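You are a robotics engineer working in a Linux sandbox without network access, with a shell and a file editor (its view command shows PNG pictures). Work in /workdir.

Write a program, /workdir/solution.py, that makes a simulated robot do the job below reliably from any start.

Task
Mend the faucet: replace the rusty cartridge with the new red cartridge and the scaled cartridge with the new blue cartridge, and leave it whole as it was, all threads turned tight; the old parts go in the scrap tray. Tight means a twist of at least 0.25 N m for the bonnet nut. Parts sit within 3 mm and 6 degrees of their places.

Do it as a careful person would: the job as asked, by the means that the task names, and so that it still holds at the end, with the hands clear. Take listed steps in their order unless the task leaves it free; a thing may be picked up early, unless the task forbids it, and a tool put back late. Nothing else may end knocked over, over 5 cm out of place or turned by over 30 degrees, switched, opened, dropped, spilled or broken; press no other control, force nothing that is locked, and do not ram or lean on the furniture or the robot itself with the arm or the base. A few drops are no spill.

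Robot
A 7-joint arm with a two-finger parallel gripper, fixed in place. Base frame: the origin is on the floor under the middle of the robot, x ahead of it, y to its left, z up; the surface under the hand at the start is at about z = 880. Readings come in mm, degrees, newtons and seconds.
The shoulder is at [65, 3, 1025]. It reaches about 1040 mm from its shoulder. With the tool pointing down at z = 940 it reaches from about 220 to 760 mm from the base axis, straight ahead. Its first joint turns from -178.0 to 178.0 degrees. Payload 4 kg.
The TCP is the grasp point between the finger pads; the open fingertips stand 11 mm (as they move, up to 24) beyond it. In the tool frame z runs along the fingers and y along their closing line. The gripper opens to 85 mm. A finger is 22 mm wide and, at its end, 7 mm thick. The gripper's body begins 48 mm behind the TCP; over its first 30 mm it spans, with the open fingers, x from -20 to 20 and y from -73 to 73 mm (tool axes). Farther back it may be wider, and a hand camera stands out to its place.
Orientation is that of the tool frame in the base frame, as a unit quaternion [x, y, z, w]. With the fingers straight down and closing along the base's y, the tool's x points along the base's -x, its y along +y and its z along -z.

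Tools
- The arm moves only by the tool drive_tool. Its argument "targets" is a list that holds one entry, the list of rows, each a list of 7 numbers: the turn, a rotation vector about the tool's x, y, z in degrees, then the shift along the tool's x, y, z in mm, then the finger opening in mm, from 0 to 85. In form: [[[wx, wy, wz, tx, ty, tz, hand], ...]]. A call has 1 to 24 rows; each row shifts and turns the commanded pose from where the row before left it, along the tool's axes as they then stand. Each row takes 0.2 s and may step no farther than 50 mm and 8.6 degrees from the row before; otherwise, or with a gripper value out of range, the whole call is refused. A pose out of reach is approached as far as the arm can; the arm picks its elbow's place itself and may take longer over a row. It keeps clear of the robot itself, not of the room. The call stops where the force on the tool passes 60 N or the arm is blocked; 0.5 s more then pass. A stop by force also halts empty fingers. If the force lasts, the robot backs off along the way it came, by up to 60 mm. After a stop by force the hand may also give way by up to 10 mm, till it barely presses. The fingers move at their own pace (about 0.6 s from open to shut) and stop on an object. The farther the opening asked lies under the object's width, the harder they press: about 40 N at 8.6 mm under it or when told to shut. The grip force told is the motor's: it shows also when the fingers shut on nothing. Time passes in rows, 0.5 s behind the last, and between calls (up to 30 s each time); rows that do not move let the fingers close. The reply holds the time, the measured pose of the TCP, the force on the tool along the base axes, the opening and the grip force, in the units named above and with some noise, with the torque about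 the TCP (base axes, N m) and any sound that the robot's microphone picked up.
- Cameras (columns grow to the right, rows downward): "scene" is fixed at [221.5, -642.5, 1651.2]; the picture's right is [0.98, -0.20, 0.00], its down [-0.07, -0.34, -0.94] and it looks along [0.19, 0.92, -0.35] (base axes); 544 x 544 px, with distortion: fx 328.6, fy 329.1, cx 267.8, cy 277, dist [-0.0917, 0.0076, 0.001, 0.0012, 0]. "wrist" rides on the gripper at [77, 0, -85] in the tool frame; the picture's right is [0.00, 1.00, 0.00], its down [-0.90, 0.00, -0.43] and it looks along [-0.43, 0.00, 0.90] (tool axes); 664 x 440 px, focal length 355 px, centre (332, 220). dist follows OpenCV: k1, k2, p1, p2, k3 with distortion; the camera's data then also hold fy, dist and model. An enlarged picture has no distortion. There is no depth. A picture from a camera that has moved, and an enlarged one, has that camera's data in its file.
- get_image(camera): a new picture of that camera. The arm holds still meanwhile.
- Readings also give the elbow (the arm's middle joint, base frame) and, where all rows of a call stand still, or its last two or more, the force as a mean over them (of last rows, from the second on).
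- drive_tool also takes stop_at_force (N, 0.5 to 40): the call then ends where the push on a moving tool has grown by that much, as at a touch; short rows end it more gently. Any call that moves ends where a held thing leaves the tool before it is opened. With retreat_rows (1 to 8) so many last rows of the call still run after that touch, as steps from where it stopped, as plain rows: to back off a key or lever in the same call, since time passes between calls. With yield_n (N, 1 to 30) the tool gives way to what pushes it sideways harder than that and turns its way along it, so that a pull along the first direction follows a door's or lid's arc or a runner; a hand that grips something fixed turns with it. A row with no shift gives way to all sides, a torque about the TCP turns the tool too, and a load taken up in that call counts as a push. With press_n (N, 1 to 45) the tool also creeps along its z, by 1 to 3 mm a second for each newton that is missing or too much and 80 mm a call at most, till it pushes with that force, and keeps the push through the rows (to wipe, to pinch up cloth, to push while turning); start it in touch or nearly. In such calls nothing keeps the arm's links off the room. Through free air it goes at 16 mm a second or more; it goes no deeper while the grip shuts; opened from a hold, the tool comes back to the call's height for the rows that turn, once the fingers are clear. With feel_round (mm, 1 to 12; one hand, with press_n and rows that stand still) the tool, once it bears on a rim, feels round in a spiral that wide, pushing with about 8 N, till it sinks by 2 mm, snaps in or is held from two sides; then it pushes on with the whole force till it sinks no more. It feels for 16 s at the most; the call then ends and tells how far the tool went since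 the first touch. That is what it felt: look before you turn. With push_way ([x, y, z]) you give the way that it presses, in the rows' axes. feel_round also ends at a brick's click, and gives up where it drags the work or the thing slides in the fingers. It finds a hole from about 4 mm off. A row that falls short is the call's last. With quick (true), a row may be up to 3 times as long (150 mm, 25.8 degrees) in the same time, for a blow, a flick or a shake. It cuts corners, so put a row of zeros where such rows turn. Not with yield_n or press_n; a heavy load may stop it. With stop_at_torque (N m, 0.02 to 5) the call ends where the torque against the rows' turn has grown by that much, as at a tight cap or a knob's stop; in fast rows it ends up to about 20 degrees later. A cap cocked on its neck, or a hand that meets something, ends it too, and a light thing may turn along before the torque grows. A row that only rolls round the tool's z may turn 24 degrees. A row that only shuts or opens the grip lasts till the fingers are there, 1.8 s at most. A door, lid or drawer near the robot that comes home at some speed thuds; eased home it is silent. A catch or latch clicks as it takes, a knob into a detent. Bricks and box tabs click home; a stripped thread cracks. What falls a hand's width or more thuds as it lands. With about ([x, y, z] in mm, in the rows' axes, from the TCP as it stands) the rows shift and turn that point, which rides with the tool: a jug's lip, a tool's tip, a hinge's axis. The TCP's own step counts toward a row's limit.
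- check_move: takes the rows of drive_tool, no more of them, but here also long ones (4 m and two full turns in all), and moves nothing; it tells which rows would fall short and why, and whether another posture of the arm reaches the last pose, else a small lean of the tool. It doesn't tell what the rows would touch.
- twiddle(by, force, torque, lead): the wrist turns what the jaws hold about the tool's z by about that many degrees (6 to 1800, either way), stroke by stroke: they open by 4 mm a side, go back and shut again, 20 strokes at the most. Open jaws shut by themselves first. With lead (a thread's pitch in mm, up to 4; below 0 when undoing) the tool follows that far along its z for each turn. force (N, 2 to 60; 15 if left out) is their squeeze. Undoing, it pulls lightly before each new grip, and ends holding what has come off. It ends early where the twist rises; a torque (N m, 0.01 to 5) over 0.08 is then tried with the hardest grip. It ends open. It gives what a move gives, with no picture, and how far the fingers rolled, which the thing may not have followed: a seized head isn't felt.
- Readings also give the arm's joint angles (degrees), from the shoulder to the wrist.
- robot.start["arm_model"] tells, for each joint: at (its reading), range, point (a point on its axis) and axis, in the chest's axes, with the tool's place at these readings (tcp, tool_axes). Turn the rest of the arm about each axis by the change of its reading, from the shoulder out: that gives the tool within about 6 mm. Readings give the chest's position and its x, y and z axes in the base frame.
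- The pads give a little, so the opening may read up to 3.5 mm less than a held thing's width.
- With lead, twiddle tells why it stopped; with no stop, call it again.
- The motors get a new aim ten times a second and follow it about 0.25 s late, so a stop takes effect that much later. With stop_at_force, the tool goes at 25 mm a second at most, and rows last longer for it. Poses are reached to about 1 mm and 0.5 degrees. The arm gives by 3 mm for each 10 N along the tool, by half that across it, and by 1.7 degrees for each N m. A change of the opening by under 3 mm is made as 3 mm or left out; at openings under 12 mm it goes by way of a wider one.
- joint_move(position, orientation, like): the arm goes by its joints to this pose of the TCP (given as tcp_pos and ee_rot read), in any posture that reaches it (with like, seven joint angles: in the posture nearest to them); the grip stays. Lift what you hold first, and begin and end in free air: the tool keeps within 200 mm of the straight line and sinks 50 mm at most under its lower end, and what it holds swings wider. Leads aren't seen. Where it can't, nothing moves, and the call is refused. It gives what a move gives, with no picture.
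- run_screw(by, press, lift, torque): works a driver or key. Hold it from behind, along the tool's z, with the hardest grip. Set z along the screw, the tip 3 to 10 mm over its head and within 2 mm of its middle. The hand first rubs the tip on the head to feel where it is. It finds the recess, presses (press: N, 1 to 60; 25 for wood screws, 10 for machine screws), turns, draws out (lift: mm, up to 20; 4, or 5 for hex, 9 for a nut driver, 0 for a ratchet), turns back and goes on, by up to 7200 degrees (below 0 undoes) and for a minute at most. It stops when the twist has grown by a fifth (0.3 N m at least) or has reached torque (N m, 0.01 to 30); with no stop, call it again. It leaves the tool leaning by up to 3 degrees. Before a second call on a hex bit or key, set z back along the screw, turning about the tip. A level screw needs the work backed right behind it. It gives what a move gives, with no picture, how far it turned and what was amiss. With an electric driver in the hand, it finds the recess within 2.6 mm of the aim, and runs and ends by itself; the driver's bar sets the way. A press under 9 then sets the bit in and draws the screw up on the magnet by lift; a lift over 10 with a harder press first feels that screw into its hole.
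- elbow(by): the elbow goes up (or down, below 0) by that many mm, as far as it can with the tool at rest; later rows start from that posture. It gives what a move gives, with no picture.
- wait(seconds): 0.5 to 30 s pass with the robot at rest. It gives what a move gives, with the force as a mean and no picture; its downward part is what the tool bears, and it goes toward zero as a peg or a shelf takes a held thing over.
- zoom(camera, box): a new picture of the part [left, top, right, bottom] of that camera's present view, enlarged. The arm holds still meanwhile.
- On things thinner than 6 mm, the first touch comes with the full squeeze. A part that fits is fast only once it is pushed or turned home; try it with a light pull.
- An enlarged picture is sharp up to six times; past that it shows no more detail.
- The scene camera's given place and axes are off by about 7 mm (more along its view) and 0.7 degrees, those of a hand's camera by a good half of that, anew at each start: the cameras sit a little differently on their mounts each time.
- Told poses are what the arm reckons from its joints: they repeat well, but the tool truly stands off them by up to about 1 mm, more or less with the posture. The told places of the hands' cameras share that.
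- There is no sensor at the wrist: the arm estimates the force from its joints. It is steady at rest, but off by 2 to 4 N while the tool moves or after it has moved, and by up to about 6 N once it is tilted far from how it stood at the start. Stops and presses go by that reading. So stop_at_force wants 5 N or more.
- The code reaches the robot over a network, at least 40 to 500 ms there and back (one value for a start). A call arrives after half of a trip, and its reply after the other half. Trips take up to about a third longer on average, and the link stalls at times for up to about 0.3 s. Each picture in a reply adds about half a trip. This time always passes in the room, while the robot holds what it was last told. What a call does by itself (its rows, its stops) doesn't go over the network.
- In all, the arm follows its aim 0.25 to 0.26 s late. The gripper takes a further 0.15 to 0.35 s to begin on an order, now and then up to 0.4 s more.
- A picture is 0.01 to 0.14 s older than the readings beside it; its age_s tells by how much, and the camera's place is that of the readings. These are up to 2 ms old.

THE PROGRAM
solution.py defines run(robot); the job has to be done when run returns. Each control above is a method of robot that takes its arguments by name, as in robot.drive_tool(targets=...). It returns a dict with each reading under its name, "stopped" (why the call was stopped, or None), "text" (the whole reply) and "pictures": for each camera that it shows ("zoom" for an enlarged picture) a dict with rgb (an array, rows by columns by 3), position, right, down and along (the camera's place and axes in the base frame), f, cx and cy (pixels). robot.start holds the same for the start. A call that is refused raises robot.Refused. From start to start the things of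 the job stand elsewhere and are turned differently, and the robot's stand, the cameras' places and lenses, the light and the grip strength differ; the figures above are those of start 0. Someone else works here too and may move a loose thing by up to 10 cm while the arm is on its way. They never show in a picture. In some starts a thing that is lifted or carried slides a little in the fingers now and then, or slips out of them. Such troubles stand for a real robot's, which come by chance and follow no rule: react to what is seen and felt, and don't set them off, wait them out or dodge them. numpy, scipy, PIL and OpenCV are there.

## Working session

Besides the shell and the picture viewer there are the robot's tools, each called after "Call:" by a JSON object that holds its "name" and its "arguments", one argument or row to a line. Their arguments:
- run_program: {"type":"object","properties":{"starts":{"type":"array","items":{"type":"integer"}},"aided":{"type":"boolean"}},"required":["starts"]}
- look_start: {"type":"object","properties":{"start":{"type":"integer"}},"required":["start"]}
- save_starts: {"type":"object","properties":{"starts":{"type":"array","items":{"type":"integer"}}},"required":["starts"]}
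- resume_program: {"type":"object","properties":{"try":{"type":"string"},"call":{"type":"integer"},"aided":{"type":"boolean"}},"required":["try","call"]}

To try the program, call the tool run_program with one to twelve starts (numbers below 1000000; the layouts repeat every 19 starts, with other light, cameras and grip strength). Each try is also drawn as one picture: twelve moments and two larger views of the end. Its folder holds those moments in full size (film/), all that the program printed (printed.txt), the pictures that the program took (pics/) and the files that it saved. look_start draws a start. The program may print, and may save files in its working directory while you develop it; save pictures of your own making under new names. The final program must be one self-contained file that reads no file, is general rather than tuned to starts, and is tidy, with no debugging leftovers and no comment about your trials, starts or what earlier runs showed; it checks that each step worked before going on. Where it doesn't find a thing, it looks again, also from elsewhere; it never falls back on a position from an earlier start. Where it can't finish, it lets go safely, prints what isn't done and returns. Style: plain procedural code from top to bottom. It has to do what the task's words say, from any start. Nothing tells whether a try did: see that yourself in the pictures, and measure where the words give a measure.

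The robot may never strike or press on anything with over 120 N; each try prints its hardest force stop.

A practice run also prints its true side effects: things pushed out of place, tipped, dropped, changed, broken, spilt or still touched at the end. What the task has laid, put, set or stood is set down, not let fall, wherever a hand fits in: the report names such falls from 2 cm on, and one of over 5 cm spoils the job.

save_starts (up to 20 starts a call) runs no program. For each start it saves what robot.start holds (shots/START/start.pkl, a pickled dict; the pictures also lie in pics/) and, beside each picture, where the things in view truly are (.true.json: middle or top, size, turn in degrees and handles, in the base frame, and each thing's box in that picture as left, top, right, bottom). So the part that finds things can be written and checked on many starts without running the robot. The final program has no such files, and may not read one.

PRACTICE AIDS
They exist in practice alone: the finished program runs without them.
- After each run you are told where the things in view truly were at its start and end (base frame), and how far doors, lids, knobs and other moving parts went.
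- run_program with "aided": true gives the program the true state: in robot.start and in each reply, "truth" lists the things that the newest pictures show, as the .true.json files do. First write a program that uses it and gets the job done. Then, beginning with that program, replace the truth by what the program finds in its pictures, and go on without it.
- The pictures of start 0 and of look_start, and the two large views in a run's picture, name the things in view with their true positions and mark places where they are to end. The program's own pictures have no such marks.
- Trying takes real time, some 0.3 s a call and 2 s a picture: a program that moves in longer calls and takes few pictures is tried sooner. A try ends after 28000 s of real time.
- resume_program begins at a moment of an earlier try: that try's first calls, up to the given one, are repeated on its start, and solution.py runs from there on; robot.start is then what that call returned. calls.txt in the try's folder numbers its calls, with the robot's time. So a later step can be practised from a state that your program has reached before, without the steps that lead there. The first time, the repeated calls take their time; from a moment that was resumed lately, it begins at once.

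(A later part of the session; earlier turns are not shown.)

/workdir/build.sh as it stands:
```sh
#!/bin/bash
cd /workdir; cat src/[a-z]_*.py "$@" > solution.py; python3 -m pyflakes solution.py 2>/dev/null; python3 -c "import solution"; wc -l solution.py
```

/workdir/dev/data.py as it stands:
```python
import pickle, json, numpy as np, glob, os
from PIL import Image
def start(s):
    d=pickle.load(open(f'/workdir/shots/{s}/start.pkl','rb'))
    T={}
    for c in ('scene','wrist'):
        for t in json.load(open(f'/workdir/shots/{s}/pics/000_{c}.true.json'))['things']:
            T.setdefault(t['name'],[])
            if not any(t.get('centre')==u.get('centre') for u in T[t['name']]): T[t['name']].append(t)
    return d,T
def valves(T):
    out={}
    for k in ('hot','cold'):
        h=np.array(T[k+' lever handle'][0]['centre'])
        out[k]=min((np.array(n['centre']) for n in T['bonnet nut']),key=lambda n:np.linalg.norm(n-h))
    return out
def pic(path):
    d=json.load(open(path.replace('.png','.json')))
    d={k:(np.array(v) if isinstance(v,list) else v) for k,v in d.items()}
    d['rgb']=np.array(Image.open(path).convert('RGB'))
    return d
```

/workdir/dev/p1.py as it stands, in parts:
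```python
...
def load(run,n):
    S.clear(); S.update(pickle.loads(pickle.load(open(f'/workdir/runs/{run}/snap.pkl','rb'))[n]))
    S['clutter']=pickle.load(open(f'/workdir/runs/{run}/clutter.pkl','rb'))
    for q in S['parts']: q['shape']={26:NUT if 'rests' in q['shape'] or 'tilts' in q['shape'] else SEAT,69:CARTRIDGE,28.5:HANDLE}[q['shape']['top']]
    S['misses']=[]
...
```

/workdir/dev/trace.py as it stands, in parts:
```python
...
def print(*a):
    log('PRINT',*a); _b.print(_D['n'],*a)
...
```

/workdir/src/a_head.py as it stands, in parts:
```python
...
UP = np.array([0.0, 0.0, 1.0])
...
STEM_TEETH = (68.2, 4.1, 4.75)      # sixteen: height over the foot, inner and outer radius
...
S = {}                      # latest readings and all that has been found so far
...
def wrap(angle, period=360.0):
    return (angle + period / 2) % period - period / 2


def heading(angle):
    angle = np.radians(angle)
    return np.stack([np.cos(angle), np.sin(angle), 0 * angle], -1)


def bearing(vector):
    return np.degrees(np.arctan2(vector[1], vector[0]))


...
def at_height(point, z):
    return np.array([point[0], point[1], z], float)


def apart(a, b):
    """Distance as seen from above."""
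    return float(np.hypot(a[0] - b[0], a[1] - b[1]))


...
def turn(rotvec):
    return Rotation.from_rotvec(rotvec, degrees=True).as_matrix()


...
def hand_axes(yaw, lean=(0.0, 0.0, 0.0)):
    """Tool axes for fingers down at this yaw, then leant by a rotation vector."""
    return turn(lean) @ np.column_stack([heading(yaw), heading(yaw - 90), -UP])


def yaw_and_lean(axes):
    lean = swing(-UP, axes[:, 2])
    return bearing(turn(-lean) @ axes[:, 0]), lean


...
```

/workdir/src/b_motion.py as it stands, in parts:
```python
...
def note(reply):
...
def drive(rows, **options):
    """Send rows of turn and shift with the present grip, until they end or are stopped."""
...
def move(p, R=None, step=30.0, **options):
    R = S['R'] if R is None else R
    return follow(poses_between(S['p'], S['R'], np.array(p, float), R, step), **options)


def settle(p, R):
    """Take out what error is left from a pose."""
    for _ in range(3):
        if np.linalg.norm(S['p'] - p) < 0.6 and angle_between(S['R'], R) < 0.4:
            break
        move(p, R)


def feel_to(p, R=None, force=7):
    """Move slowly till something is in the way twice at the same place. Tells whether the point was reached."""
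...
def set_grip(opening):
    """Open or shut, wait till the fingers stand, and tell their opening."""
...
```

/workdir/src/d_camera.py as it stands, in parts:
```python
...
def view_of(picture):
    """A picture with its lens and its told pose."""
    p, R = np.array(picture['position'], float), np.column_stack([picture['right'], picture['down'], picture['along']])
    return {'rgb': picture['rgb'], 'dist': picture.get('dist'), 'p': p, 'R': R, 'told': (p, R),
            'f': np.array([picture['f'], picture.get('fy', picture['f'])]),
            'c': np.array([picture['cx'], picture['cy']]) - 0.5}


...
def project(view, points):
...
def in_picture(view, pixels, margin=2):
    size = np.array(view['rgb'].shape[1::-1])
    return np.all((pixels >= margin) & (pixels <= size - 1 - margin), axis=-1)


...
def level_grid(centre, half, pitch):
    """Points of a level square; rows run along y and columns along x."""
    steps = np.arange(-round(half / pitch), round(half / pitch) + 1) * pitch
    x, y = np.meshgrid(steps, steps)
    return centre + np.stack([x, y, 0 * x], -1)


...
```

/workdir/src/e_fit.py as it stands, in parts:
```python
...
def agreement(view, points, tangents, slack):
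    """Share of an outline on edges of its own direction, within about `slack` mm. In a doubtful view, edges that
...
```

```bash
cd /workdir && cat > dev/y16.py <<'E'


def run(robot):
    S.update(robot=robot, grip=58, held=None); note(robot.start)
    def things(): return robot.get_image(camera='wrist')['truth']
    def nut(): return min([t for t in things() if t['name']=='bonnet nut'],key=lambda t:apart(t['centre'],S['p']))
    def yaw(): return yaw_and_lean(S['R'])[0]
    t=nut(); c=np.array(t['centre'],float); y=yaw()-60
    print([x for x in things() if apart(x['centre'],c)<8])
    R=hand_axes(y+wrap(t['yaw']+15-y,30)); p=at_height(c,981.3)
    move(at_height(c,S['p'][2]),R); feel_to(p); settle(p,R); set_grip(0); y0=yaw()
    def steps(d,n,limit=9):
        out=[]
        for k in range(n):
            r=drive([[0,0,d,0,0,0]]+[[0]*6]*2); q=r['wrist_torque'][2]; out.append('%.0f:%.2f'%(wrap(yaw()-y0),q))
            if 'heard' in r['text'] or r['stopped']: out.append(str(r['stopped'])+r['text'].partition('heard')[2][:60]); break
            if abs(q)>limit: break
        print('step',d,' '.join(out),'| nut',nut()['yaw'],'w',S['width'])
    steps(-2,30); steps(2,45,1.0)
    set_grip(58); move(at_height(c,1060)); print([x for x in things() if apart(x['centre'],c)<8])
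E
./build.sh dev/y16.py
```

```text
1981 solution.py
```

Call:
{"name": "resume_program", "arguments": {
  "try": "072_start1700",
  "call": 422,
  "aided": true
}}

```text
start 1700: the program crashed; ended at 780 s after 2 calls; force stops 0; side effects: none; picture: runs/073_start1700/film.png
truly, at the start (base frame, mm): red cartridge middle [400.0, -252.0, 915.0], turned -135.0 degrees; blue cartridge middle [242.0, -482.0, 915.0], turned 17.0 degrees; bonnet nut middle [375.0, -532.0, 970.0], turned 90.0 degrees; hot lever handle middle [375.0, -553.0, 1009.0], turned 90.0 degrees; bonnet nut middle [375.0, -328.0, 970.0], turned 90.0 degrees; cold lever handle middle [375.0, -307.0, 1009.0], turned 90.0 degrees; faucet scrap top [342.0, -663.0, 884.0], turned 95.0 degrees
truly, at the end (base frame, mm): red cartridge middle [373.0, -532.0, 979.0], turned -91.0 degrees; blue cartridge middle [242.0, -482.0, 915.0], turned 17.0 degrees; bonnet nut middle [374.0, -532.0, 970.0], turned 137.0 degrees; hot lever handle middle [269.0, -424.0, 894.0], turned 136.0 degrees; bonnet nut middle [375.0, -329.0, 970.0], turned 90.0 degrees; cold lever handle middle [375.0, -307.0, 1009.0], turned 90.0 degrees; rusty cartridge middle [304.0, -652.0, 919.0], turned 40.0 degrees; faucet scrap top [342.0, -663.0, 884.0], turned 95.0 degrees; faucet stand middle [390.0, -431.0, 985.0], turned 90.0 degrees; scrap tray middle [342.0, -663.0, 895.0], turned 95.0 degrees; drain drawer middle [376.0, -554.0, 761.0], slid to 0.0 (shut 0.0, open 344.0); copper coupling middle [175.0, -746.0, 896.0], turned -65.0 degrees; tool battery middle [75.0, -545.0, 910.0], turned -107.0 degrees; copper pipe piece middle [100.0, -377.0, 887.0], turned 4.0 degrees; tool battery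 middle [50.0, -670.0, 910.0], turned -81.0 degrees; copper pipe piece middle [80.0, -308.0, 887.0], turned -7.0 degrees
truly, parts that move: drain drawer slides from 0 (shut) to 344 (open) mm: 0 at the start, 0 to 0 on the way, 0 at the end
Traceback (most recent call last):
  File "solution.py", line 1970, in run
    print([x for x in things() if apart(x['centre'],c)<8])
                                        ~^^^^^^^^^^
KeyError: 'centre'
```

Call:
{"name": "resume_program", "arguments": {
  "try": "072_start1614",
  "call": 804,
  "aided": true
}}

```text
start 1614: the program crashed; ended at 1404 s after 2 calls; force stops 0; side effects: none; picture: runs/074_start1614/film.png
truly, at the start (base frame, mm): red cartridge middle [497.0, 446.0, 915.0], turned -26.0 degrees; blue cartridge middle [506.0, 204.0, 915.0], turned -36.0 degrees; bonnet nut middle [582.0, 325.0, 970.0], turned -180.0 degrees; hot lever handle middle [603.0, 325.0, 1009.0], turned -180.0 degrees; bonnet nut middle [378.0, 325.0, 970.0], turned -180.0 degrees; cold lever handle middle [357.0, 325.0, 1009.0], turned -180.0 degrees; faucet scrap top [733.0, 319.0, 884.0], turned 153.0 degrees; copper pipe piece middle [358.0, 30.0, 887.0], turned 83.0 degrees; copper pipe piece middle [427.0, 50.0, 887.0], turned 94.0 degrees; faucet stand middle [480.0, 340.0, 985.0], turned -180.0 degrees; tool battery middle [595.0, 25.0, 910.0], turned -17.0 degrees
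truly, at the end (base frame, mm): blue cartridge middle [378.0, 325.0, 979.0], turned 0.0 degrees; bonnet nut middle [582.0, 325.0, 970.0], turned -178.0 degrees; hot lever handle middle [603.0, 325.0, 1009.0], turned 179.0 degrees; bonnet nut middle [378.0, 325.0, 970.0], turned -105.0 degrees; cold lever handle middle [359.0, 211.0, 894.0], turned 164.0 degrees; rusty cartridge middle [699.0, 292.0, 919.0], turned 166.0 degrees; scaled cartridge middle [748.0, 309.0, 919.0], turned 140.0 degrees; faucet scrap top [733.0, 319.0, 884.0], turned 153.0 degrees; faucet stand middle [480.0, 340.0, 985.0], turned 180.0 degrees; copper pipe piece middle [427.0, 50.0, 887.0], turned 94.0 degrees; copper pipe piece middle [358.0, 30.0, 887.0], turned 83.0 degrees; drain drawer middle [604.0, 326.0, 761.0], slid to 0.0 (shut 0.0, open 344.0); scrap tray middle [733.0, 319.0, 895.0], turned 153.0 degrees; tool battery middle [595.0, 25.0, 910.0], turned -17.0 degrees
truly, parts that move: drain drawer slides from 0 (shut) to 344 (open) mm: 0 at the start, 0 to 0 on the way, 0 at the end; tape drawer slides from 0 (shut) to 344 (open) mm: 0 at the start, 0 to 0 on the way, 0 at the end
Traceback (most recent call last):
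  File "solution.py", line 1970, in run
    print([x for x in things() if apart(x['centre'],c)<8])
                                        ~^^^^^^^^^^
KeyError: 'centre'
```

```bash
cd /workdir && ./build.sh && cmp solution.py old/solution_final_068.py && echo plain build restored
```

```text
1961 solution.py
plain build restored
```

```bash
cd /workdir && sed -i "s/if apart(x\['centre'\],c)<8/if 'centre' in x and apart(x['centre'],c)<8/g" dev/y16.py && grep -n "centre" dev/y16.py && ./build.sh dev/y16.py
```

```text
6:    def nut(): return min([t for t in things() if t['name']=='bonnet nut'],key=lambda t:apart(t['centre'],S['p']))
8:    t=nut(); c=np.array(t['centre'],float); y=yaw()-60
9:    print([x for x in things() if 'centre' in x and apart(x['centre'],c)<8])
20:    set_grip(58); move(at_height(c,1060)); print([x for x in things() if 'centre' in x and apart(x['centre'],c)<8])
1981 solution.py
```

Call:
{"name": "resume_program", "arguments": {
  "try": "072_start1614",
  "call": 804,
  "aided": true
}}

```text
start 1614: the program ran to its end; ended at 1516 s after 78 calls; force stops 0; side effects: none; picture: runs/075_start1614/film.png
truly, at the start (base frame, mm): red cartridge middle [497.0, 446.0, 915.0], turned -26.0 degrees; blue cartridge middle [506.0, 204.0, 915.0], turned -36.0 degrees; bonnet nut middle [582.0, 325.0, 970.0], turned -180.0 degrees; hot lever handle middle [603.0, 325.0, 1009.0], turned -180.0 degrees; bonnet nut middle [378.0, 325.0, 970.0], turned -180.0 degrees; cold lever handle middle [357.0, 325.0, 1009.0], turned -180.0 degrees; faucet scrap top [733.0, 319.0, 884.0], turned 153.0 degrees; copper pipe piece middle [358.0, 30.0, 887.0], turned 83.0 degrees; copper pipe piece middle [427.0, 50.0, 887.0],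 turned 94.0 degrees; faucet stand middle [480.0, 340.0, 985.0], turned -180.0 degrees; tool battery middle [595.0, 25.0, 910.0], turned -17.0 degrees
truly, at the end (base frame, mm): red cartridge middle [581.0, 324.0, 979.0], turned 180.0 degrees; blue cartridge middle [378.0, 325.0, 979.0], turned -1.0 degrees; bonnet nut middle [582.0, 325.0, 970.0], turned -178.0 degrees; hot lever handle middle [603.0, 325.0, 1009.0], turned 179.0 degrees; bonnet nut middle [378.0, 325.0, 970.0], turned -109.0 degrees; cold lever handle middle [359.0, 211.0, 894.0], turned 164.0 degrees; rusty cartridge middle [699.0, 292.0, 919.0], turned 166.0 degrees; scaled cartridge middle [748.0, 309.0, 919.0], turned 140.0 degrees; faucet scrap top [733.0, 319.0, 884.0], turned 153.0 degrees; faucet stand middle [480.0, 340.0, 985.0], turned 180.0 degrees; copper pipe piece middle [427.0, 50.0, 887.0], turned 94.0 degrees; copper pipe piece middle [358.0, 30.0, 887.0], turned 83.0 degrees; drain drawer middle [604.0, 326.0, 761.0], slid to 0.0 (shut 0.0, open 344.0); scrap tray middle [733.0, 319.0, 895.0], turned 153.0 degrees; tool battery middle [595.0, 25.0, 910.0], turned -17.0 degrees
truly, parts that move: drain drawer slides from 0 (shut) to 344 (open) mm: 0 at the start, 0 to 0 on the way, 0 at the end; tape drawer slides from 0 (shut) to 344 (open) mm: 0 at the start, 0 to 0 on the way, 0 at the end
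[{'name': 'blue cartridge', 'centre': [378.0, 325.0, 979.0], 'size': [30.0, 30.0, 69.0], 'yaw': 0.0, 'tilt': 0, 'foot_top_z': [944.0, 1013.0]}, {'name': 'bonnet nut', 'centre': [378.0, 325.0, 970.0], 'size': [43.0, 43.0, 26.0], 'yaw': -105.0, 'tilt': 0, 'foot_top_z': [957.0, 983.0]}]
step -2 1:-0.81 3:-0.84 5:-0.92 7:-0.66 10:-0.50 12:-0.35 14:-0.21 16:-0.24 18:-0.10 20:0.21 22:-0.17 24:-0.12 26:-0.04 28:-0.21 30:0.09 32:-0.25 34:-0.14 36:-0.13 38:-0.11 40:-0.16 42:-0.13 44:0.11 46:-0.07 48:-0.18 50:-0.10 52:-0.05 54:-0.05 56:-0.19 58:-0.15 60:-0.15 | nut -46.0 w 41.6
step 2 58:-0.13 56:-0.08 54:-0.08 52:-0.15 50:-0.12 48:-0.13 46:-0.08 44:0.07 42:-0.05 40:0.11 38:-0.02 36:-0.10 34:-0.14 32:-0.05 30:-0.13 28:-0.11 26:-0.16 24:-0.21 22:-0.12 20:-0.09 18:-0.11 16:-0.03 14:-0.16 12:-0.09 11:-0.08 9:0.22 7:-0.07 5:0.14 2:-0.14 1:0.27 -1:0.03 -3:0.55 -4:0.37 -6:0.95 -8:1.04 | nut -109.0 w 42.4
[{'name': 'blue cartridge', 'centre': [378.0, 325.0, 979.0], 'size': [30.0, 30.0, 69.0], 'yaw': -1.0, 'tilt': 0, 'foot_top_z': [944.0, 1013.0]}, {'name': 'bonnet nut', 'centre': [378.0, 325.0, 970.0], 'size': [43.0, 43.0, 26.0], 'yaw': -109.0, 'tilt': 0, 'foot_top_z': [957.0, 983.0]}]
```

Call:
{"name": "resume_program", "arguments": {
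  "try": "072_start1700",
  "call": 422,
  "aided": true
}}

```text
start 1700: the program ran to its end; ended at 890 s after 78 calls; force stops 0; side effects: none; picture: runs/076_start1700/film.png
truly, at the start (base frame, mm): red cartridge middle [400.0, -252.0, 915.0], turned -135.0 degrees; blue cartridge middle [242.0, -482.0, 915.0], turned 17.0 degrees; bonnet nut middle [375.0, -532.0, 970.0], turned 90.0 degrees; hot lever handle middle [375.0, -553.0, 1009.0], turned 90.0 degrees; bonnet nut middle [375.0, -328.0, 970.0], turned 90.0 degrees; cold lever handle middle [375.0, -307.0, 1009.0], turned 90.0 degrees; faucet scrap top [342.0, -663.0, 884.0], turned 95.0 degrees
truly, at the end (base frame, mm): red cartridge middle [372.0, -532.0, 979.0], turned -85.0 degrees; blue cartridge middle [242.0, -482.0, 915.0], turned 17.0 degrees; bonnet nut middle [373.0, -532.0, 970.0], turned 134.0 degrees; hot lever handle middle [269.0, -424.0, 894.0], turned 136.0 degrees; bonnet nut middle [375.0, -329.0, 970.0], turned 89.0 degrees; cold lever handle middle [375.0, -307.0, 1009.0], turned 89.0 degrees; rusty cartridge middle [304.0, -652.0, 919.0], turned 40.0 degrees; faucet scrap top [342.0, -663.0, 884.0], turned 95.0 degrees; faucet stand middle [389.0, -430.0, 985.0], turned 89.0 degrees; scrap tray middle [342.0, -663.0, 895.0], turned 95.0 degrees; copper coupling middle [175.0, -746.0, 896.0], turned -65.0 degrees; tool battery middle [75.0, -545.0, 910.0], turned -107.0 degrees; copper pipe piece middle [100.0, -377.0, 887.0], turned 4.0 degrees; tool battery middle [50.0, -670.0, 910.0], turned -81.0 degrees; copper pipe piece middle [80.0, -308.0, 887.0], turned -7.0 degrees; thread tape spool middle [161.0, -847.0, 888.0], turned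 -27.0 degrees
truly, parts that move: drain drawer slides from 0 (shut) to 344 (open) mm: 0 at the start, 0 to 0 on the way, 0 at the end
[{'name': 'red cartridge', 'centre': [373.0, -532.0, 979.0], 'size': [30.0, 30.0, 69.0], 'yaw': -91.0, 'tilt': 0, 'foot_top_z': [944.0, 1013.0]}, {'name': 'bonnet nut', 'centre': [374.0, -532.0, 970.0], 'size': [43.0, 43.0, 26.0], 'yaw': 137.0, 'tilt': 0, 'foot_top_z': [957.0, 983.0]}]
step -2 1:-0.18 3:-0.78 5:0.10 8:0.12 10:-0.33 12:-0.18 14:-0.25 16:0.35 18:0.06 20:0.03 22:-0.06 24:-0.03 26:-0.04 28:0.01 30:-0.18 32:-0.04 34:0.11 36:0.01 38:-0.06 40:0.11 42:0.16 44:0.02 46:0.03 48:0.05 50:0.11 52:0.07 54:0.09 56:0.02 58:0.14 60:0.05 | nut -164.0 w 41.6
step 2 58:0.05 56:0.01 54:0.04 52:0.09 50:-0.21 48:-0.03 46:0.02 44:0.01 42:0.01 40:0.02 38:0.06 36:-0.05 34:0.00 32:-0.02 30:0.10 28:0.11 26:0.04 24:-0.19 22:0.17 20:0.12 19:0.33 17:0.17 14:0.02 12:0.10 11:0.08 9:0.07 7:0.58 5:0.56 3:0.83 1:0.42 -1:0.50 -2:0.71 -4:1.08 | nut 135.0 w 42.0
[{'name': 'red cartridge', 'centre': [372.0, -532.0, 979.0], 'size': [30.0, 30.0, 69.0], 'yaw': -85.0, 'tilt': 0, 'foot_top_z': [944.0, 1013.0]}, {'name': 'bonnet nut', 'centre': [373.0, -532.0, 970.0], 'size': [43.0, 43.0, 26.0], 'yaw': 134.0, 'tilt': 0, 'foot_top_z': [957.0, 983.0]}]
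```

```bash
cd /workdir && ./build.sh && cmp solution.py old/solution_final_068.py && echo plain build restored
```

```text
1961 solution.py
plain build restored
```

```bash
cd /workdir && cat dev/env.py dev/callmap.py dev/ed.py; cat src/d_camera.py | sed -n 1,47p; grep -n "def agreement" -A22 src/*.py; cat runs/072_start1700/pics/$(ls runs/072_start1700/pics | grep zoom.json | tail -1)
```

```text
import sys,glob,pickle,json; sys.path.insert(0,'/workdir/dev')
from PIL import Image
import data
exec(''.join(open(f).read() for f in sorted(glob.glob('/workdir/src/[a-y]_*.py'))))
np.set_printoptions(precision=2,suppress=True,linewidth=200)
M0=np.array([-0.22+0.08,-0.17-0.08,-0.69,0.48,-0.83,-0.58])
S.update(mount=M0,bench=880.0,held=None,tray=None,grip=85,width=85,p=np.zeros(3),R=np.eye(3))
def sheet(ims,cols,out='/workdir/v/z.png',maxw=2000):
    h=max(i.shape[0] for i in ims); w=max(i.shape[1] for i in ims)
    W=np.zeros((h*((len(ims)+cols-1)//cols),w*cols,3),np.uint8)
    for k,i in enumerate(ims): W[h*(k//cols):h*(k//cols)+i.shape[0],w*(k%cols):w*(k%cols)+i.shape[1]]=i if i.ndim==3 else i[...,None]
    if W.shape[1]>maxw: W=cv2.resize(W,(maxw,W.shape[0]*maxw//W.shape[1]),interpolation=cv2.INTER_AREA)
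    Image.fromarray(W).save(out)
def draw(v,shape,foot,axes,im=None,col=(0,255,0),k=1):
    im=cv2.resize(v['rgb'],None,fx=k,fy=k,interpolation=cv2.INTER_CUBIC) if im is None else im
    pts,_=seen_outline(v,shape,foot,axes)
    for u in project(v,pts): cv2.circle(im,(int((u[0]+.5)*k*16-8),int((u[1]+.5)*k*16-8)),20,col,-1,cv2.LINE_AA,4)
    return im
def label(im,t): cv2.putText(im,t,(3,16),0,0.55,(0,0,0),3); cv2.putText(im,t,(3,16),0,0.55,(0,255,255),1); return im
import os
if os.path.exists('/workdir/v/z.png'): os.remove('/workdir/v/z.png')
def shot(run,n):
    "picture n of a traced run, with its state"
    M=pickle.load(open(f'/workdir/runs/{run}/meta.pkl','rb')); m=M[n]
    S.update(eye=m['eye'],eye_axes=m['eye_axes'],eye_offset=m['eye_offset'],mount=m['mount'],bench=m['bench'],p=m['p'],R=m['R'],width=m['width'],parts=m['parts'])
    f=sorted(glob.glob(f'/workdir/runs/{run}/pics/*.png'),key=lambda f:int(os.path.basename(f).split('_')[0]))[-len(M):][list(M).index(n)]
    for q in m['parts']+([m['held']] if m['held'] else []):
        q['shape']={26:NUT if 'rests' in q['shape'] or 'tilts' in q['shape'] or 'grip' in q['shape'] else SEAT,69:CARTRIDGE,28.5:HANDLE}[q['shape']['top']]
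    v=view_of(data.pic(f)) if 'scene' in f else wrist_view(data.pic(f)); m['p'],m['R']=S['p'],S['R']
    return v,m
import sys,os,re
run=sys.argv[1]
calls=[l.split() for l in open(f'runs/{run}/calls.txt')]
pc=[c for c in calls if c[3] in('zoom','get_image')]
ps=sorted((int(f.split('_')[0]),f) for f in os.listdir(f'runs/{run}/pics') if f.endswith('.png') and not f.startswith('000'))
print(len(pc),len(ps))
lo,hi=int(sys.argv[2]),int(sys.argv[3])
for c,p in zip(pc,ps):
    if lo<=p[0]<=hi: print(c[0],c[1],p[1])
def sub(p,a,b,new):
    p='/workdir/'+p; s=open(p).read(); i=s.index(a); j=s.index(b,i+1) if b else len(s)
    open(p,'w').write(s[:i]+new+s[j:])
def rep(p,a,b):
    p='/workdir/'+p; s=open(p).read(); assert a in s,(p,a); open(p,'w').write(s.replace(a,b))
# ---------------------------------------------------------------- cameras

def view_of(picture):
    """A picture with its lens and its told pose."""
    p, R = np.array(picture['position'], float), np.column_stack([picture['right'], picture['down'], picture['along']])
    return {'rgb': picture['rgb'], 'dist': picture.get('dist'), 'p': p, 'R': R, 'told': (p, R),
            'f': np.array([picture['f'], picture.get('fy', picture['f'])]),
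            'c': np.array([picture['cx'], picture['cy']]) - 0.5}


def on_hand(view, p, R, mount):
    """A wrist view with the hand at this pose; the mount is a turn and a shift of the camera in its own axes."""
    axes = R @ S['eye_axes']
    return dict(view, hand=(p, R, S['width']), R=axes @ turn(mount[:3]), p=p + R @ S['eye'] + axes @ mount[3:])


def hand_in(view):
    """The hand's pose as a wrist picture tells it, which is finer than the arm's own reading."""
    R = view['told'][1] @ S['eye_axes'].T
    return view['told'][0] - S['eye_offset'] - R @ S['eye'], Rotation.from_matrix(R).as_matrix()


def wrist_view(picture):
    view = dict(view_of(picture), reading=(S['p'], S['R']))
    S['p'], S['R'] = hand_in(view)
    return on_hand(view, S['p'], S['R'], S['mount'])


def look():
    return wrist_view(S['robot'].get_image(camera='wrist')['pictures']['wrist'])


def look_from_afar():
    return view_of(S['robot'].get_image(camera='scene')['pictures']['scene'])


def look_closely(point, half):
    """An enlarged wrist picture of all within `half` mm of a point."""
    view = on_hand(S['lens'], S['p'], S['R'], S['mount'])
    size = np.array(view['rgb'].shape[1::-1])
    depth = max((point - view['p']) @ view['R'][:, 2], 1.0)
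    span = size * np.clip(2 * half * view['f'][0] / depth / size[1], 1 / 6, 1)
    corner = np.clip(project(view, point) - span / 2, 0, size - span)
    box = [int(x) for x in (*corner, *(corner + span))]
    return wrist_view(S['robot'].zoom(camera='wrist', box=box)['pictures']['zoom'])


src/e_fit.py:80:def agreement(view, points, tangents, slack):
src/e_fit.py-81-    """Share of an outline on edges of its own direction, within about `slack` mm. In a doubtful view, edges that
src/e_fit.py-82-    all run one way count for less."""
src/e_fit.py-83-    pixels = project(view, points)
src/e_fit.py-84-    along = project(view, points + 0.5 * tangents) - pixels
src/e_fit.py-85-    x, y = along[..., 0], along[..., 1]
src/e_fit.py-86-    wanted = np.stack([y * y - x * x, -2 * x * y], -1) / (x * x + y * y + 1e-9)[..., None]
src/e_fit.py-87-    depth = (points.reshape(-1, 3).mean(0) - view['p']) @ view['R'][:, 2]
src/e_fit.py-88-    field = edge_field(view, np.clip(slack * view['f'][0] / max(depth, 50), 1, 12))
src/e_fit.py-89-    found = np.clip((sample(field, pixels) * wanted).sum(-1), -0.5, 1)
src/e_fit.py-90-    one_way = np.linalg.norm((found[..., None] * wanted).mean(-2), axis=-1)
src/e_fit.py-91-    return found.mean(-1) - view.get('doubt', 0) * one_way
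src/e_fit.py-92-
src/e_fit.py-93-
src/e_fit.py-94-def fit_shift(view, shape, foot, axes, reach, plane=np.eye(3)):
src/e_fit.py-95-    """Slide the shape, in the plane of two axes, to where it roughly fits best: share, foot and axes."""
src/e_fit.py-96-    points, tangents = seen_outline(view, shape, foot, axes)
src/e_fit.py-97-    if len(points) < 30:
src/e_fit.py-98-        return 0.0, foot, axes
src/e_fit.py-99-    pitch = max(0.75, reach / 16)
src/e_fit.py-100-    shifts = level_grid(np.zeros(3), reach, pitch).reshape(-1, 3) @ plane.T
src/e_fit.py-101-    shares = agreement(view, points + shifts[:, None], tangents, 0.7 * pitch)
src/e_fit.py-102-    return float(shares.max()), foot + shifts[shares.argmax()], axes
{"position": [371.1, -665.4, 1107.6], "right": [-0.9625, -0.2664, -0.0514], "down": [-0.2712, 0.9443, 0.1866], "along": [-0.0012, 0.1936, -0.9811], "f": 930.6, "cx": 349.0, "cy": 303.8, "age_s": 0.054}
```

```bash
cd /workdir && cat > dev/t_twist.py <<'E'
exec(open('/workdir/dev/env.py').read())
T={1600:(535,-287,391,-144),1601:(582,225,378,225),1602:(535,-217,391,-73),1603:(532,275,328,275),1604:(582,125,378,125),1605:(375,-532,375,-328),
1606:(535,-217,391,-73),1607:(570,-181,427,-38),1608:(532,275,328,275),1609:(570,-252,427,-108),1610:(532,175,328,175),1611:(582,175,378,175),
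1612:(532,275,328,275),1613:(394,429,250,285),1614:(582,325,378,325),1615:(532,175,328,175),1616:(175,-532,175,-328),1617:(570,-181,427,-38),
1618:(582,25,378,25),1700:(375,-532,375,-328),1701:(535,-217,391,-73),1702:(570,-181,427,-38),1703:(532,275,328,275),1704:(570,-252,427,-108)}
height,*radii=STEM_TEETH
for s,t in T.items():
    run=glob.glob(f'/workdir/runs/068_start{s}')+glob.glob(f'/workdir/runs/072_start{s}'); run=run[0]
    fs=sorted(glob.glob(run+'/pics/*zoom*.json'),key=lambda f:int(os.path.basename(f).split('_')[0]))
    line=round(bearing(np.array(t[:2])-t[2:])/45)*45
    corners=np.resize(radii,33)[:,None]*heading(np.linspace(0,360,33)+line)+height*UP
    fl=np.diff(corners,axis=0); pts,tan=np.vstack([corners[:-1]+.3*fl,corners[:-1]+.7*fl]),np.vstack([fl,fl])
    out={'hot':[],'cold':[]}
    for f in fs:
        j=json.load(open(f))
        for side,xy in (('hot',t[:2]),('cold',t[2:])):
            foot=np.array([*xy,944.0]); top=foot+height*UP; d=np.linalg.norm(top-j['position'])
            if j['f']/d<5: continue
            v=view_of(dict(j,rgb=np.array(Image.open(f[:-5]+'.png').convert('RGB'))))
            if not in_picture(v,project(v,top[None])).all(): continue
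            spins=np.arange(-11,11.5,1.5); feet=level_grid(foot,4,0.2).reshape(-1,1,3)
            sh=[agreement(v,feet+pts@turn(-a*UP),tan@turn(-a*UP),0.12) for a in spins]
            k=np.argmax([x.max() for x in sh]); c=feet[sh[k].argmax(),0]
            if sh[k].max()<0.3: continue
            spins=np.arange(-11,11.5,.5); feet=level_grid(c,.4,0.08).reshape(-1,1,3)
            sh=[agreement(v,feet+pts@turn(-a*UP),tan@turn(-a*UP),0.1).max() for a in spins]
            out[side].append('%s%s:%+.1f(%.2f)'%(os.path.basename(f).split('_')[0],'*' if j['f']>1300 else '',spins[np.argmax(sh)],max(sh)))
    for side in out: print(s,side,' '.join(out[side]),flush=True)
E
time timeout 550 python3 dev/t_twist.py
```

```text
1600 hot 160:+0.0(0.43) 217:-0.5(0.44) 220:+0.0(0.44) 225:-0.5(0.49) 251:-0.5(0.51) 255:-0.5(0.53) 260:+0.5(0.45) 329:+0.0(0.53) 330*:+0.0(0.56) 335:+0.0(0.53) 357:+0.0(0.48) 445:-1.0(0.38) 447:-0.5(0.38) 452:-0.5(0.44)
1600 cold 548:-0.5(0.47) 633:-0.5(0.45) 638:-0.5(0.50) 665:-0.5(0.49) 670:-0.5(0.57) 729:+0.5(0.56) 730*:+0.5(0.56) 735:+0.5(0.52) 759:+1.0(0.45) 877:-0.5(0.48) 882:+0.0(0.45)
1601 hot 159:+0.0(0.71) 216:+0.5(0.54) 222:-0.5(0.62) 253:-0.5(0.61) 258:-0.5(0.67) 321:+0.0(0.65) 322*:-0.5(0.86) 328:+0.0(0.61) 352:-0.5(0.55) 433:-1.0(0.53) 437:-0.5(0.54)
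1601 cold 516:-0.5(0.71) 588:-0.5(0.71) 593:-0.5(0.71) 618:-0.5(0.63) 624:-0.5(0.74) 684:-0.5(0.63) 685*:+0.0(0.88) 690:+0.0(0.60) 717:-0.5(0.54) 811:+0.0(0.49) 818:+0.0(0.51)
1602 hot 
1602 cold 609:+0.0(0.47)
1603 hot 
1603 cold 
1604 hot 134:-0.5(0.60) 187:+0.5(0.48) 193:-0.5(0.55) 218:-0.5(0.49) 224:-0.5(0.55) 286:+0.0(0.58) 287*:+0.0(0.84) 291:+0.5(0.53) 316:+0.0(0.39) 406:+0.5(0.41) 412:+0.0(0.43)
1604 cold 489:+0.0(0.64) 570:-0.5(0.71) 576:-0.5(0.64) 602:+0.0(0.54) 607:+0.0(0.71) 669:-1.0(0.53) 670*:+0.0(0.82) 676:-0.5(0.53) 700:+0.0(0.41) 808:+0.0(0.40) 815:+0.5(0.41)
1605 hot 196:+0.5(0.37) 251:+1.0(0.39) 257:+0.0(0.44) 289:+0.5(0.39) 294:+0.0(0.33) 385:-0.5(0.44) 386*:+0.0(0.49) 391:+0.0(0.38) 506:-1.5(0.36) 510:-2.0(0.35)
1605 cold 677:+0.0(0.42) 682:-0.5(0.41) 708:+0.5(0.37) 715:-0.5(0.34) 776:-1.5(0.38) 777*:-1.0(0.44) 783:-2.5(0.33) 786:-1.0(0.34) 810:-2.0(0.35) 903:-2.5(0.42) 910:-2.0(0.44)
1606 hot 165:+0.0(0.43) 220:+1.0(0.43) 226:-0.5(0.54) 254:+0.5(0.52) 260:-0.5(0.54) 325:+0.5(0.49) 328*:+0.5(0.53) 334:+0.0(0.48) 355:+0.0(0.46) 425:-0.5(0.38) 430:-0.5(0.42)
1606 cold 518:+0.5(0.41) 594:+0.0(0.49) 599:+0.0(0.59) 629:+0.5(0.51) 637:+0.0(0.50) 698:-6.5(0.50) 699*:-6.5(0.58) 700:-6.5(0.49) 708:-7.0(0.47) 757:+1.0(0.57) 758*:+1.0(0.56) 764:+1.0(0.56) 788:+0.5(0.44) 896:+0.5(0.44) 902:+0.5(0.44) 936:+1.0(0.43)
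1607 hot 148:+0.5(0.68) 240:-0.5(0.62) 441:-0.5(0.55) 445:+0.0(0.56) 488:-0.5(0.58) 517:+0.0(0.53)
1607 cold 600:+0.0(0.71) 674:+0.0(0.70) 679:+0.0(0.70) 708:+0.0(0.67) 716:-0.5(0.60) 914:+0.0(0.57) 918:+0.5(0.54)
1608 hot 167:+0.0(0.69) 222:+0.0(0.70)
1608 cold 533:+0.0(0.74) 607:+0.0(0.67) 639:+0.0(0.69) 710:-1.0(0.59) 711*:-1.0(0.81) 716:-0.5(0.59) 739:-1.0(0.50) 840:-1.0(0.68) 846:-1.0(0.67)
1609 hot 151:+0.0(0.60) 205:-0.5(0.41) 211:-0.5(0.55) 237:-0.5(0.47) 321:+0.5(0.53) 341:+0.5(0.40) 628:+0.0(0.37)
1609 cold 707:-0.5(0.63) 787:+0.0(0.55) 792:-0.5(0.60) 815:-0.5(0.56) 821:-0.5(0.72) 887:-0.5(0.54) 1024:-0.5(0.33) 1030:+0.0(0.36)
1610 hot 213:-1.5(0.44) 239:-1.0(0.38) 299:-1.5(0.40) 300*:-1.5(0.43) 333:-2.0(0.34)
1610 cold 590:-1.0(0.40) 617:-0.5(0.47) 678:-1.0(0.43) 679*:-1.0(0.45) 684:-1.5(0.38) 710:-1.5(0.34) 813:-2.0(0.38) 818:-2.5(0.42)
1611 hot 165:+0.0(0.40) 220:+0.5(0.42) 225:-0.5(0.46) 248:-0.5(0.48) 253:+0.0(0.46) 319:-0.5(0.47) 320*:+0.0(0.55) 325:-0.5(0.49) 352:-0.5(0.39) 355:-1.0(0.41) 436:-1.5(0.39) 440:-1.0(0.40)
1611 cold 518:-1.0(0.36) 602:+0.0(0.54) 604:-1.5(0.38) 610:-0.5(0.52) 629:+0.0(0.50) 634:-0.5(0.47) 696:-0.5(0.51) 697*:-0.5(0.50) 703:-1.0(0.41) 744:-0.5(0.42) 772:-1.5(0.39) 883:-2.0(0.44) 889:-2.0(0.38)
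1612 hot 169:+0.0(0.68) 221:+0.0(0.64) 226:+0.0(0.67) 254:+0.0(0.69) 260:+0.0(0.66) 332:-1.0(0.61) 334*:-1.5(0.78) 339:-1.0(0.65) 363:-1.0(0.52) 451:-2.0(0.59) 458:-2.0(0.58)
1612 cold 552:+0.5(0.71) 554:+1.0(0.62) 624:+0.5(0.67) 629:+0.0(0.69) 652:+0.5(0.70) 659:+0.5(0.72) 723:+0.5(0.68) 724*:+0.5(0.82) 728:+0.5(0.70) 754:+0.5(0.58) 854:+0.5(0.55) 860:+0.0(0.63)
1613 hot 161:+0.5(0.69) 208:+0.0(0.72) 214:+0.0(0.67) 241:+0.0(0.69) 248:+0.5(0.69) 315:+0.5(0.58) 316*:+0.0(0.83) 324:+0.5(0.56) 350:+0.0(0.53) 429:-0.5(0.54) 435:-0.5(0.50)
1613 cold 516:+0.5(0.65) 603:+0.5(0.65) 608:+0.5(0.69) 637:+0.5(0.65) 643:+0.5(0.62) 705:+0.5(0.62) 706*:+0.5(0.87) 713:+1.0(0.62) 740:+0.0(0.53) 864:+0.0(0.54) 872:+0.5(0.57)
1614 hot 161:+0.0(0.33) 324:+0.5(0.32) 325*:+0.5(0.34)
1614 cold 637:+0.0(0.45) 700:+0.0(0.31) 702*:+0.0(0.35) 870:-0.5(0.34)
1615 hot 159:+0.5(0.72) 213:+0.0(0.54) 218:+0.0(0.64) 241:+0.0(0.64) 245:-0.5(0.67) 308:-0.5(0.55) 310*:-0.5(0.78) 315:+0.0(0.50) 340:-1.0(0.41) 414:-1.0(0.60) 418:-1.5(0.58)
1615 cold 504:+0.0(0.72) 580:+0.0(0.69) 588:+0.0(0.74) 613:+0.0(0.65) 618:+0.0(0.66) 682:+0.0(0.61) 683*:+0.0(0.86) 689:+0.0(0.63) 715:-0.5(0.62) 819:-1.0(0.51) 825:-0.5(0.56)
1616 hot 153:-0.5(0.30) 202:+0.5(0.32) 308*:+1.0(0.35)
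1616 cold 508:-0.5(0.32) 615:-1.5(0.32) 676:+0.0(0.34) 677*:+1.0(0.40) 703:+0.5(0.31)
1617 hot 170:-0.5(0.63) 221:-0.5(0.59) 228:-1.0(0.63) 253:-1.0(0.68) 258:-1.0(0.66) 326:+6.0(0.62) 327*:+6.0(0.83) 328:+6.0(0.64) 335:+6.0(0.53) 393:-0.5(0.67) 395:-0.5(0.56) 396*:-0.5(0.82) 401:-1.0(0.68) 404:-0.5(0.62) 432:-0.5(0.58) 519:-1.0(0.56) 525:-1.0(0.56)
1617 cold 604:-1.0(0.65) 676:-1.0(0.67) 679:-0.5(0.64) 684:-1.0(0.66) 714:-1.0(0.67) 721:-1.0(0.67) 783:+6.5(0.52) 784*:+6.0(0.82) 785:+6.0(0.52) 791:+6.5(0.59) 845:-0.5(0.61) 846*:+0.0(0.86) 853:+0.0(0.60) 881:+0.0(0.46) 981:-2.0(0.59) 985:-1.5(0.52)
1618 hot 211:-1.0(0.33) 239:+0.0(0.31) 244:-0.5(0.35) 307:-2.0(0.32) 309*:-1.0(0.39)
1618 cold 583:-0.5(0.33) 613:+1.0(0.34) 619:-0.5(0.34) 682:-1.0(0.39) 685*:-1.5(0.42) 690:-1.0(0.32) 818:-0.5(0.32)
1700 hot 189:-0.5(0.68) 193:-1.0(0.51) 248:-0.5(0.70) 253:-0.5(0.67) 282:-0.5(0.64) 287:-1.0(0.65) 368:-1.5(0.54) 369*:-1.5(0.84) 374:-1.0(0.50) 400:-2.0(0.51) 475:-1.5(0.46) 481:-1.5(0.45)
1700 cold 574:-0.5(0.70) 576:-0.5(0.62) 651:+0.0(0.60) 657:-1.0(0.65) 684:-1.0(0.61) 688:-0.5(0.64) 744:+0.0(0.64) 745*:+0.0(0.87) 750:+0.0(0.65) 775:+0.0(0.47) 873:-0.5(0.43) 879:-0.5(0.46)
1701 hot 
1701 cold 650:+0.0(0.64)
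1702 hot 158:-0.5(0.35) 209:-1.0(0.32) 214:+0.0(0.40) 240:+0.0(0.42) 247:+0.0(0.36) 313:+0.0(0.42) 315*:-0.5(0.42) 322:+0.5(0.36) 350:-1.0(0.33) 444:-0.5(0.32)
1702 cold 539:+0.0(0.33) 613:+0.5(0.42) 619:+0.0(0.39) 641:+0.0(0.45) 648:+0.5(0.45) 713:+1.0(0.44) 715*:+1.0(0.46) 722:-0.5(0.36) 744:+0.0(0.38) 902:-0.5(0.33) 906:-1.0(0.44)
1703 hot 154:-0.5(0.40) 207:+1.5(0.36) 212:+0.0(0.43) 234:+0.0(0.40) 239:-1.0(0.36) 303:+0.5(0.40) 304*:+0.0(0.42) 309:+1.0(0.33) 337:+1.0(0.34) 427:+0.0(0.33) 434:+0.0(0.33)
1703 cold 528:-0.5(0.36) 604:+0.5(0.36) 610:+1.0(0.39) 638:-1.5(0.36) 644:+0.0(0.39) 703:-0.5(0.38) 704*:+0.0(0.42) 709:-0.5(0.30) 735:-0.5(0.31) 849:-1.5(0.38) 854:-1.5(0.38)
1704 hot 161:+0.5(0.69) 216:+0.5(0.67) 243:+0.5(0.63) 249:+0.5(0.73) 321:+1.5(0.62) 322*:+1.0(0.83) 326:+1.0(0.60) 354:+1.0(0.55) 426:+1.0(0.51) 432:+0.5(0.47)
1704 cold 515:+0.5(0.75) 600:+0.5(0.70) 605:+0.5(0.70) 637:+0.5(0.64) 643:+0.0(0.79) 714:+0.5(0.62) 736:+0.5(0.55) 846:+0.0(0.53) 852:+0.0(0.55)
real	3m31.956s
user	3m25.122s
sys	0m9.392s
```

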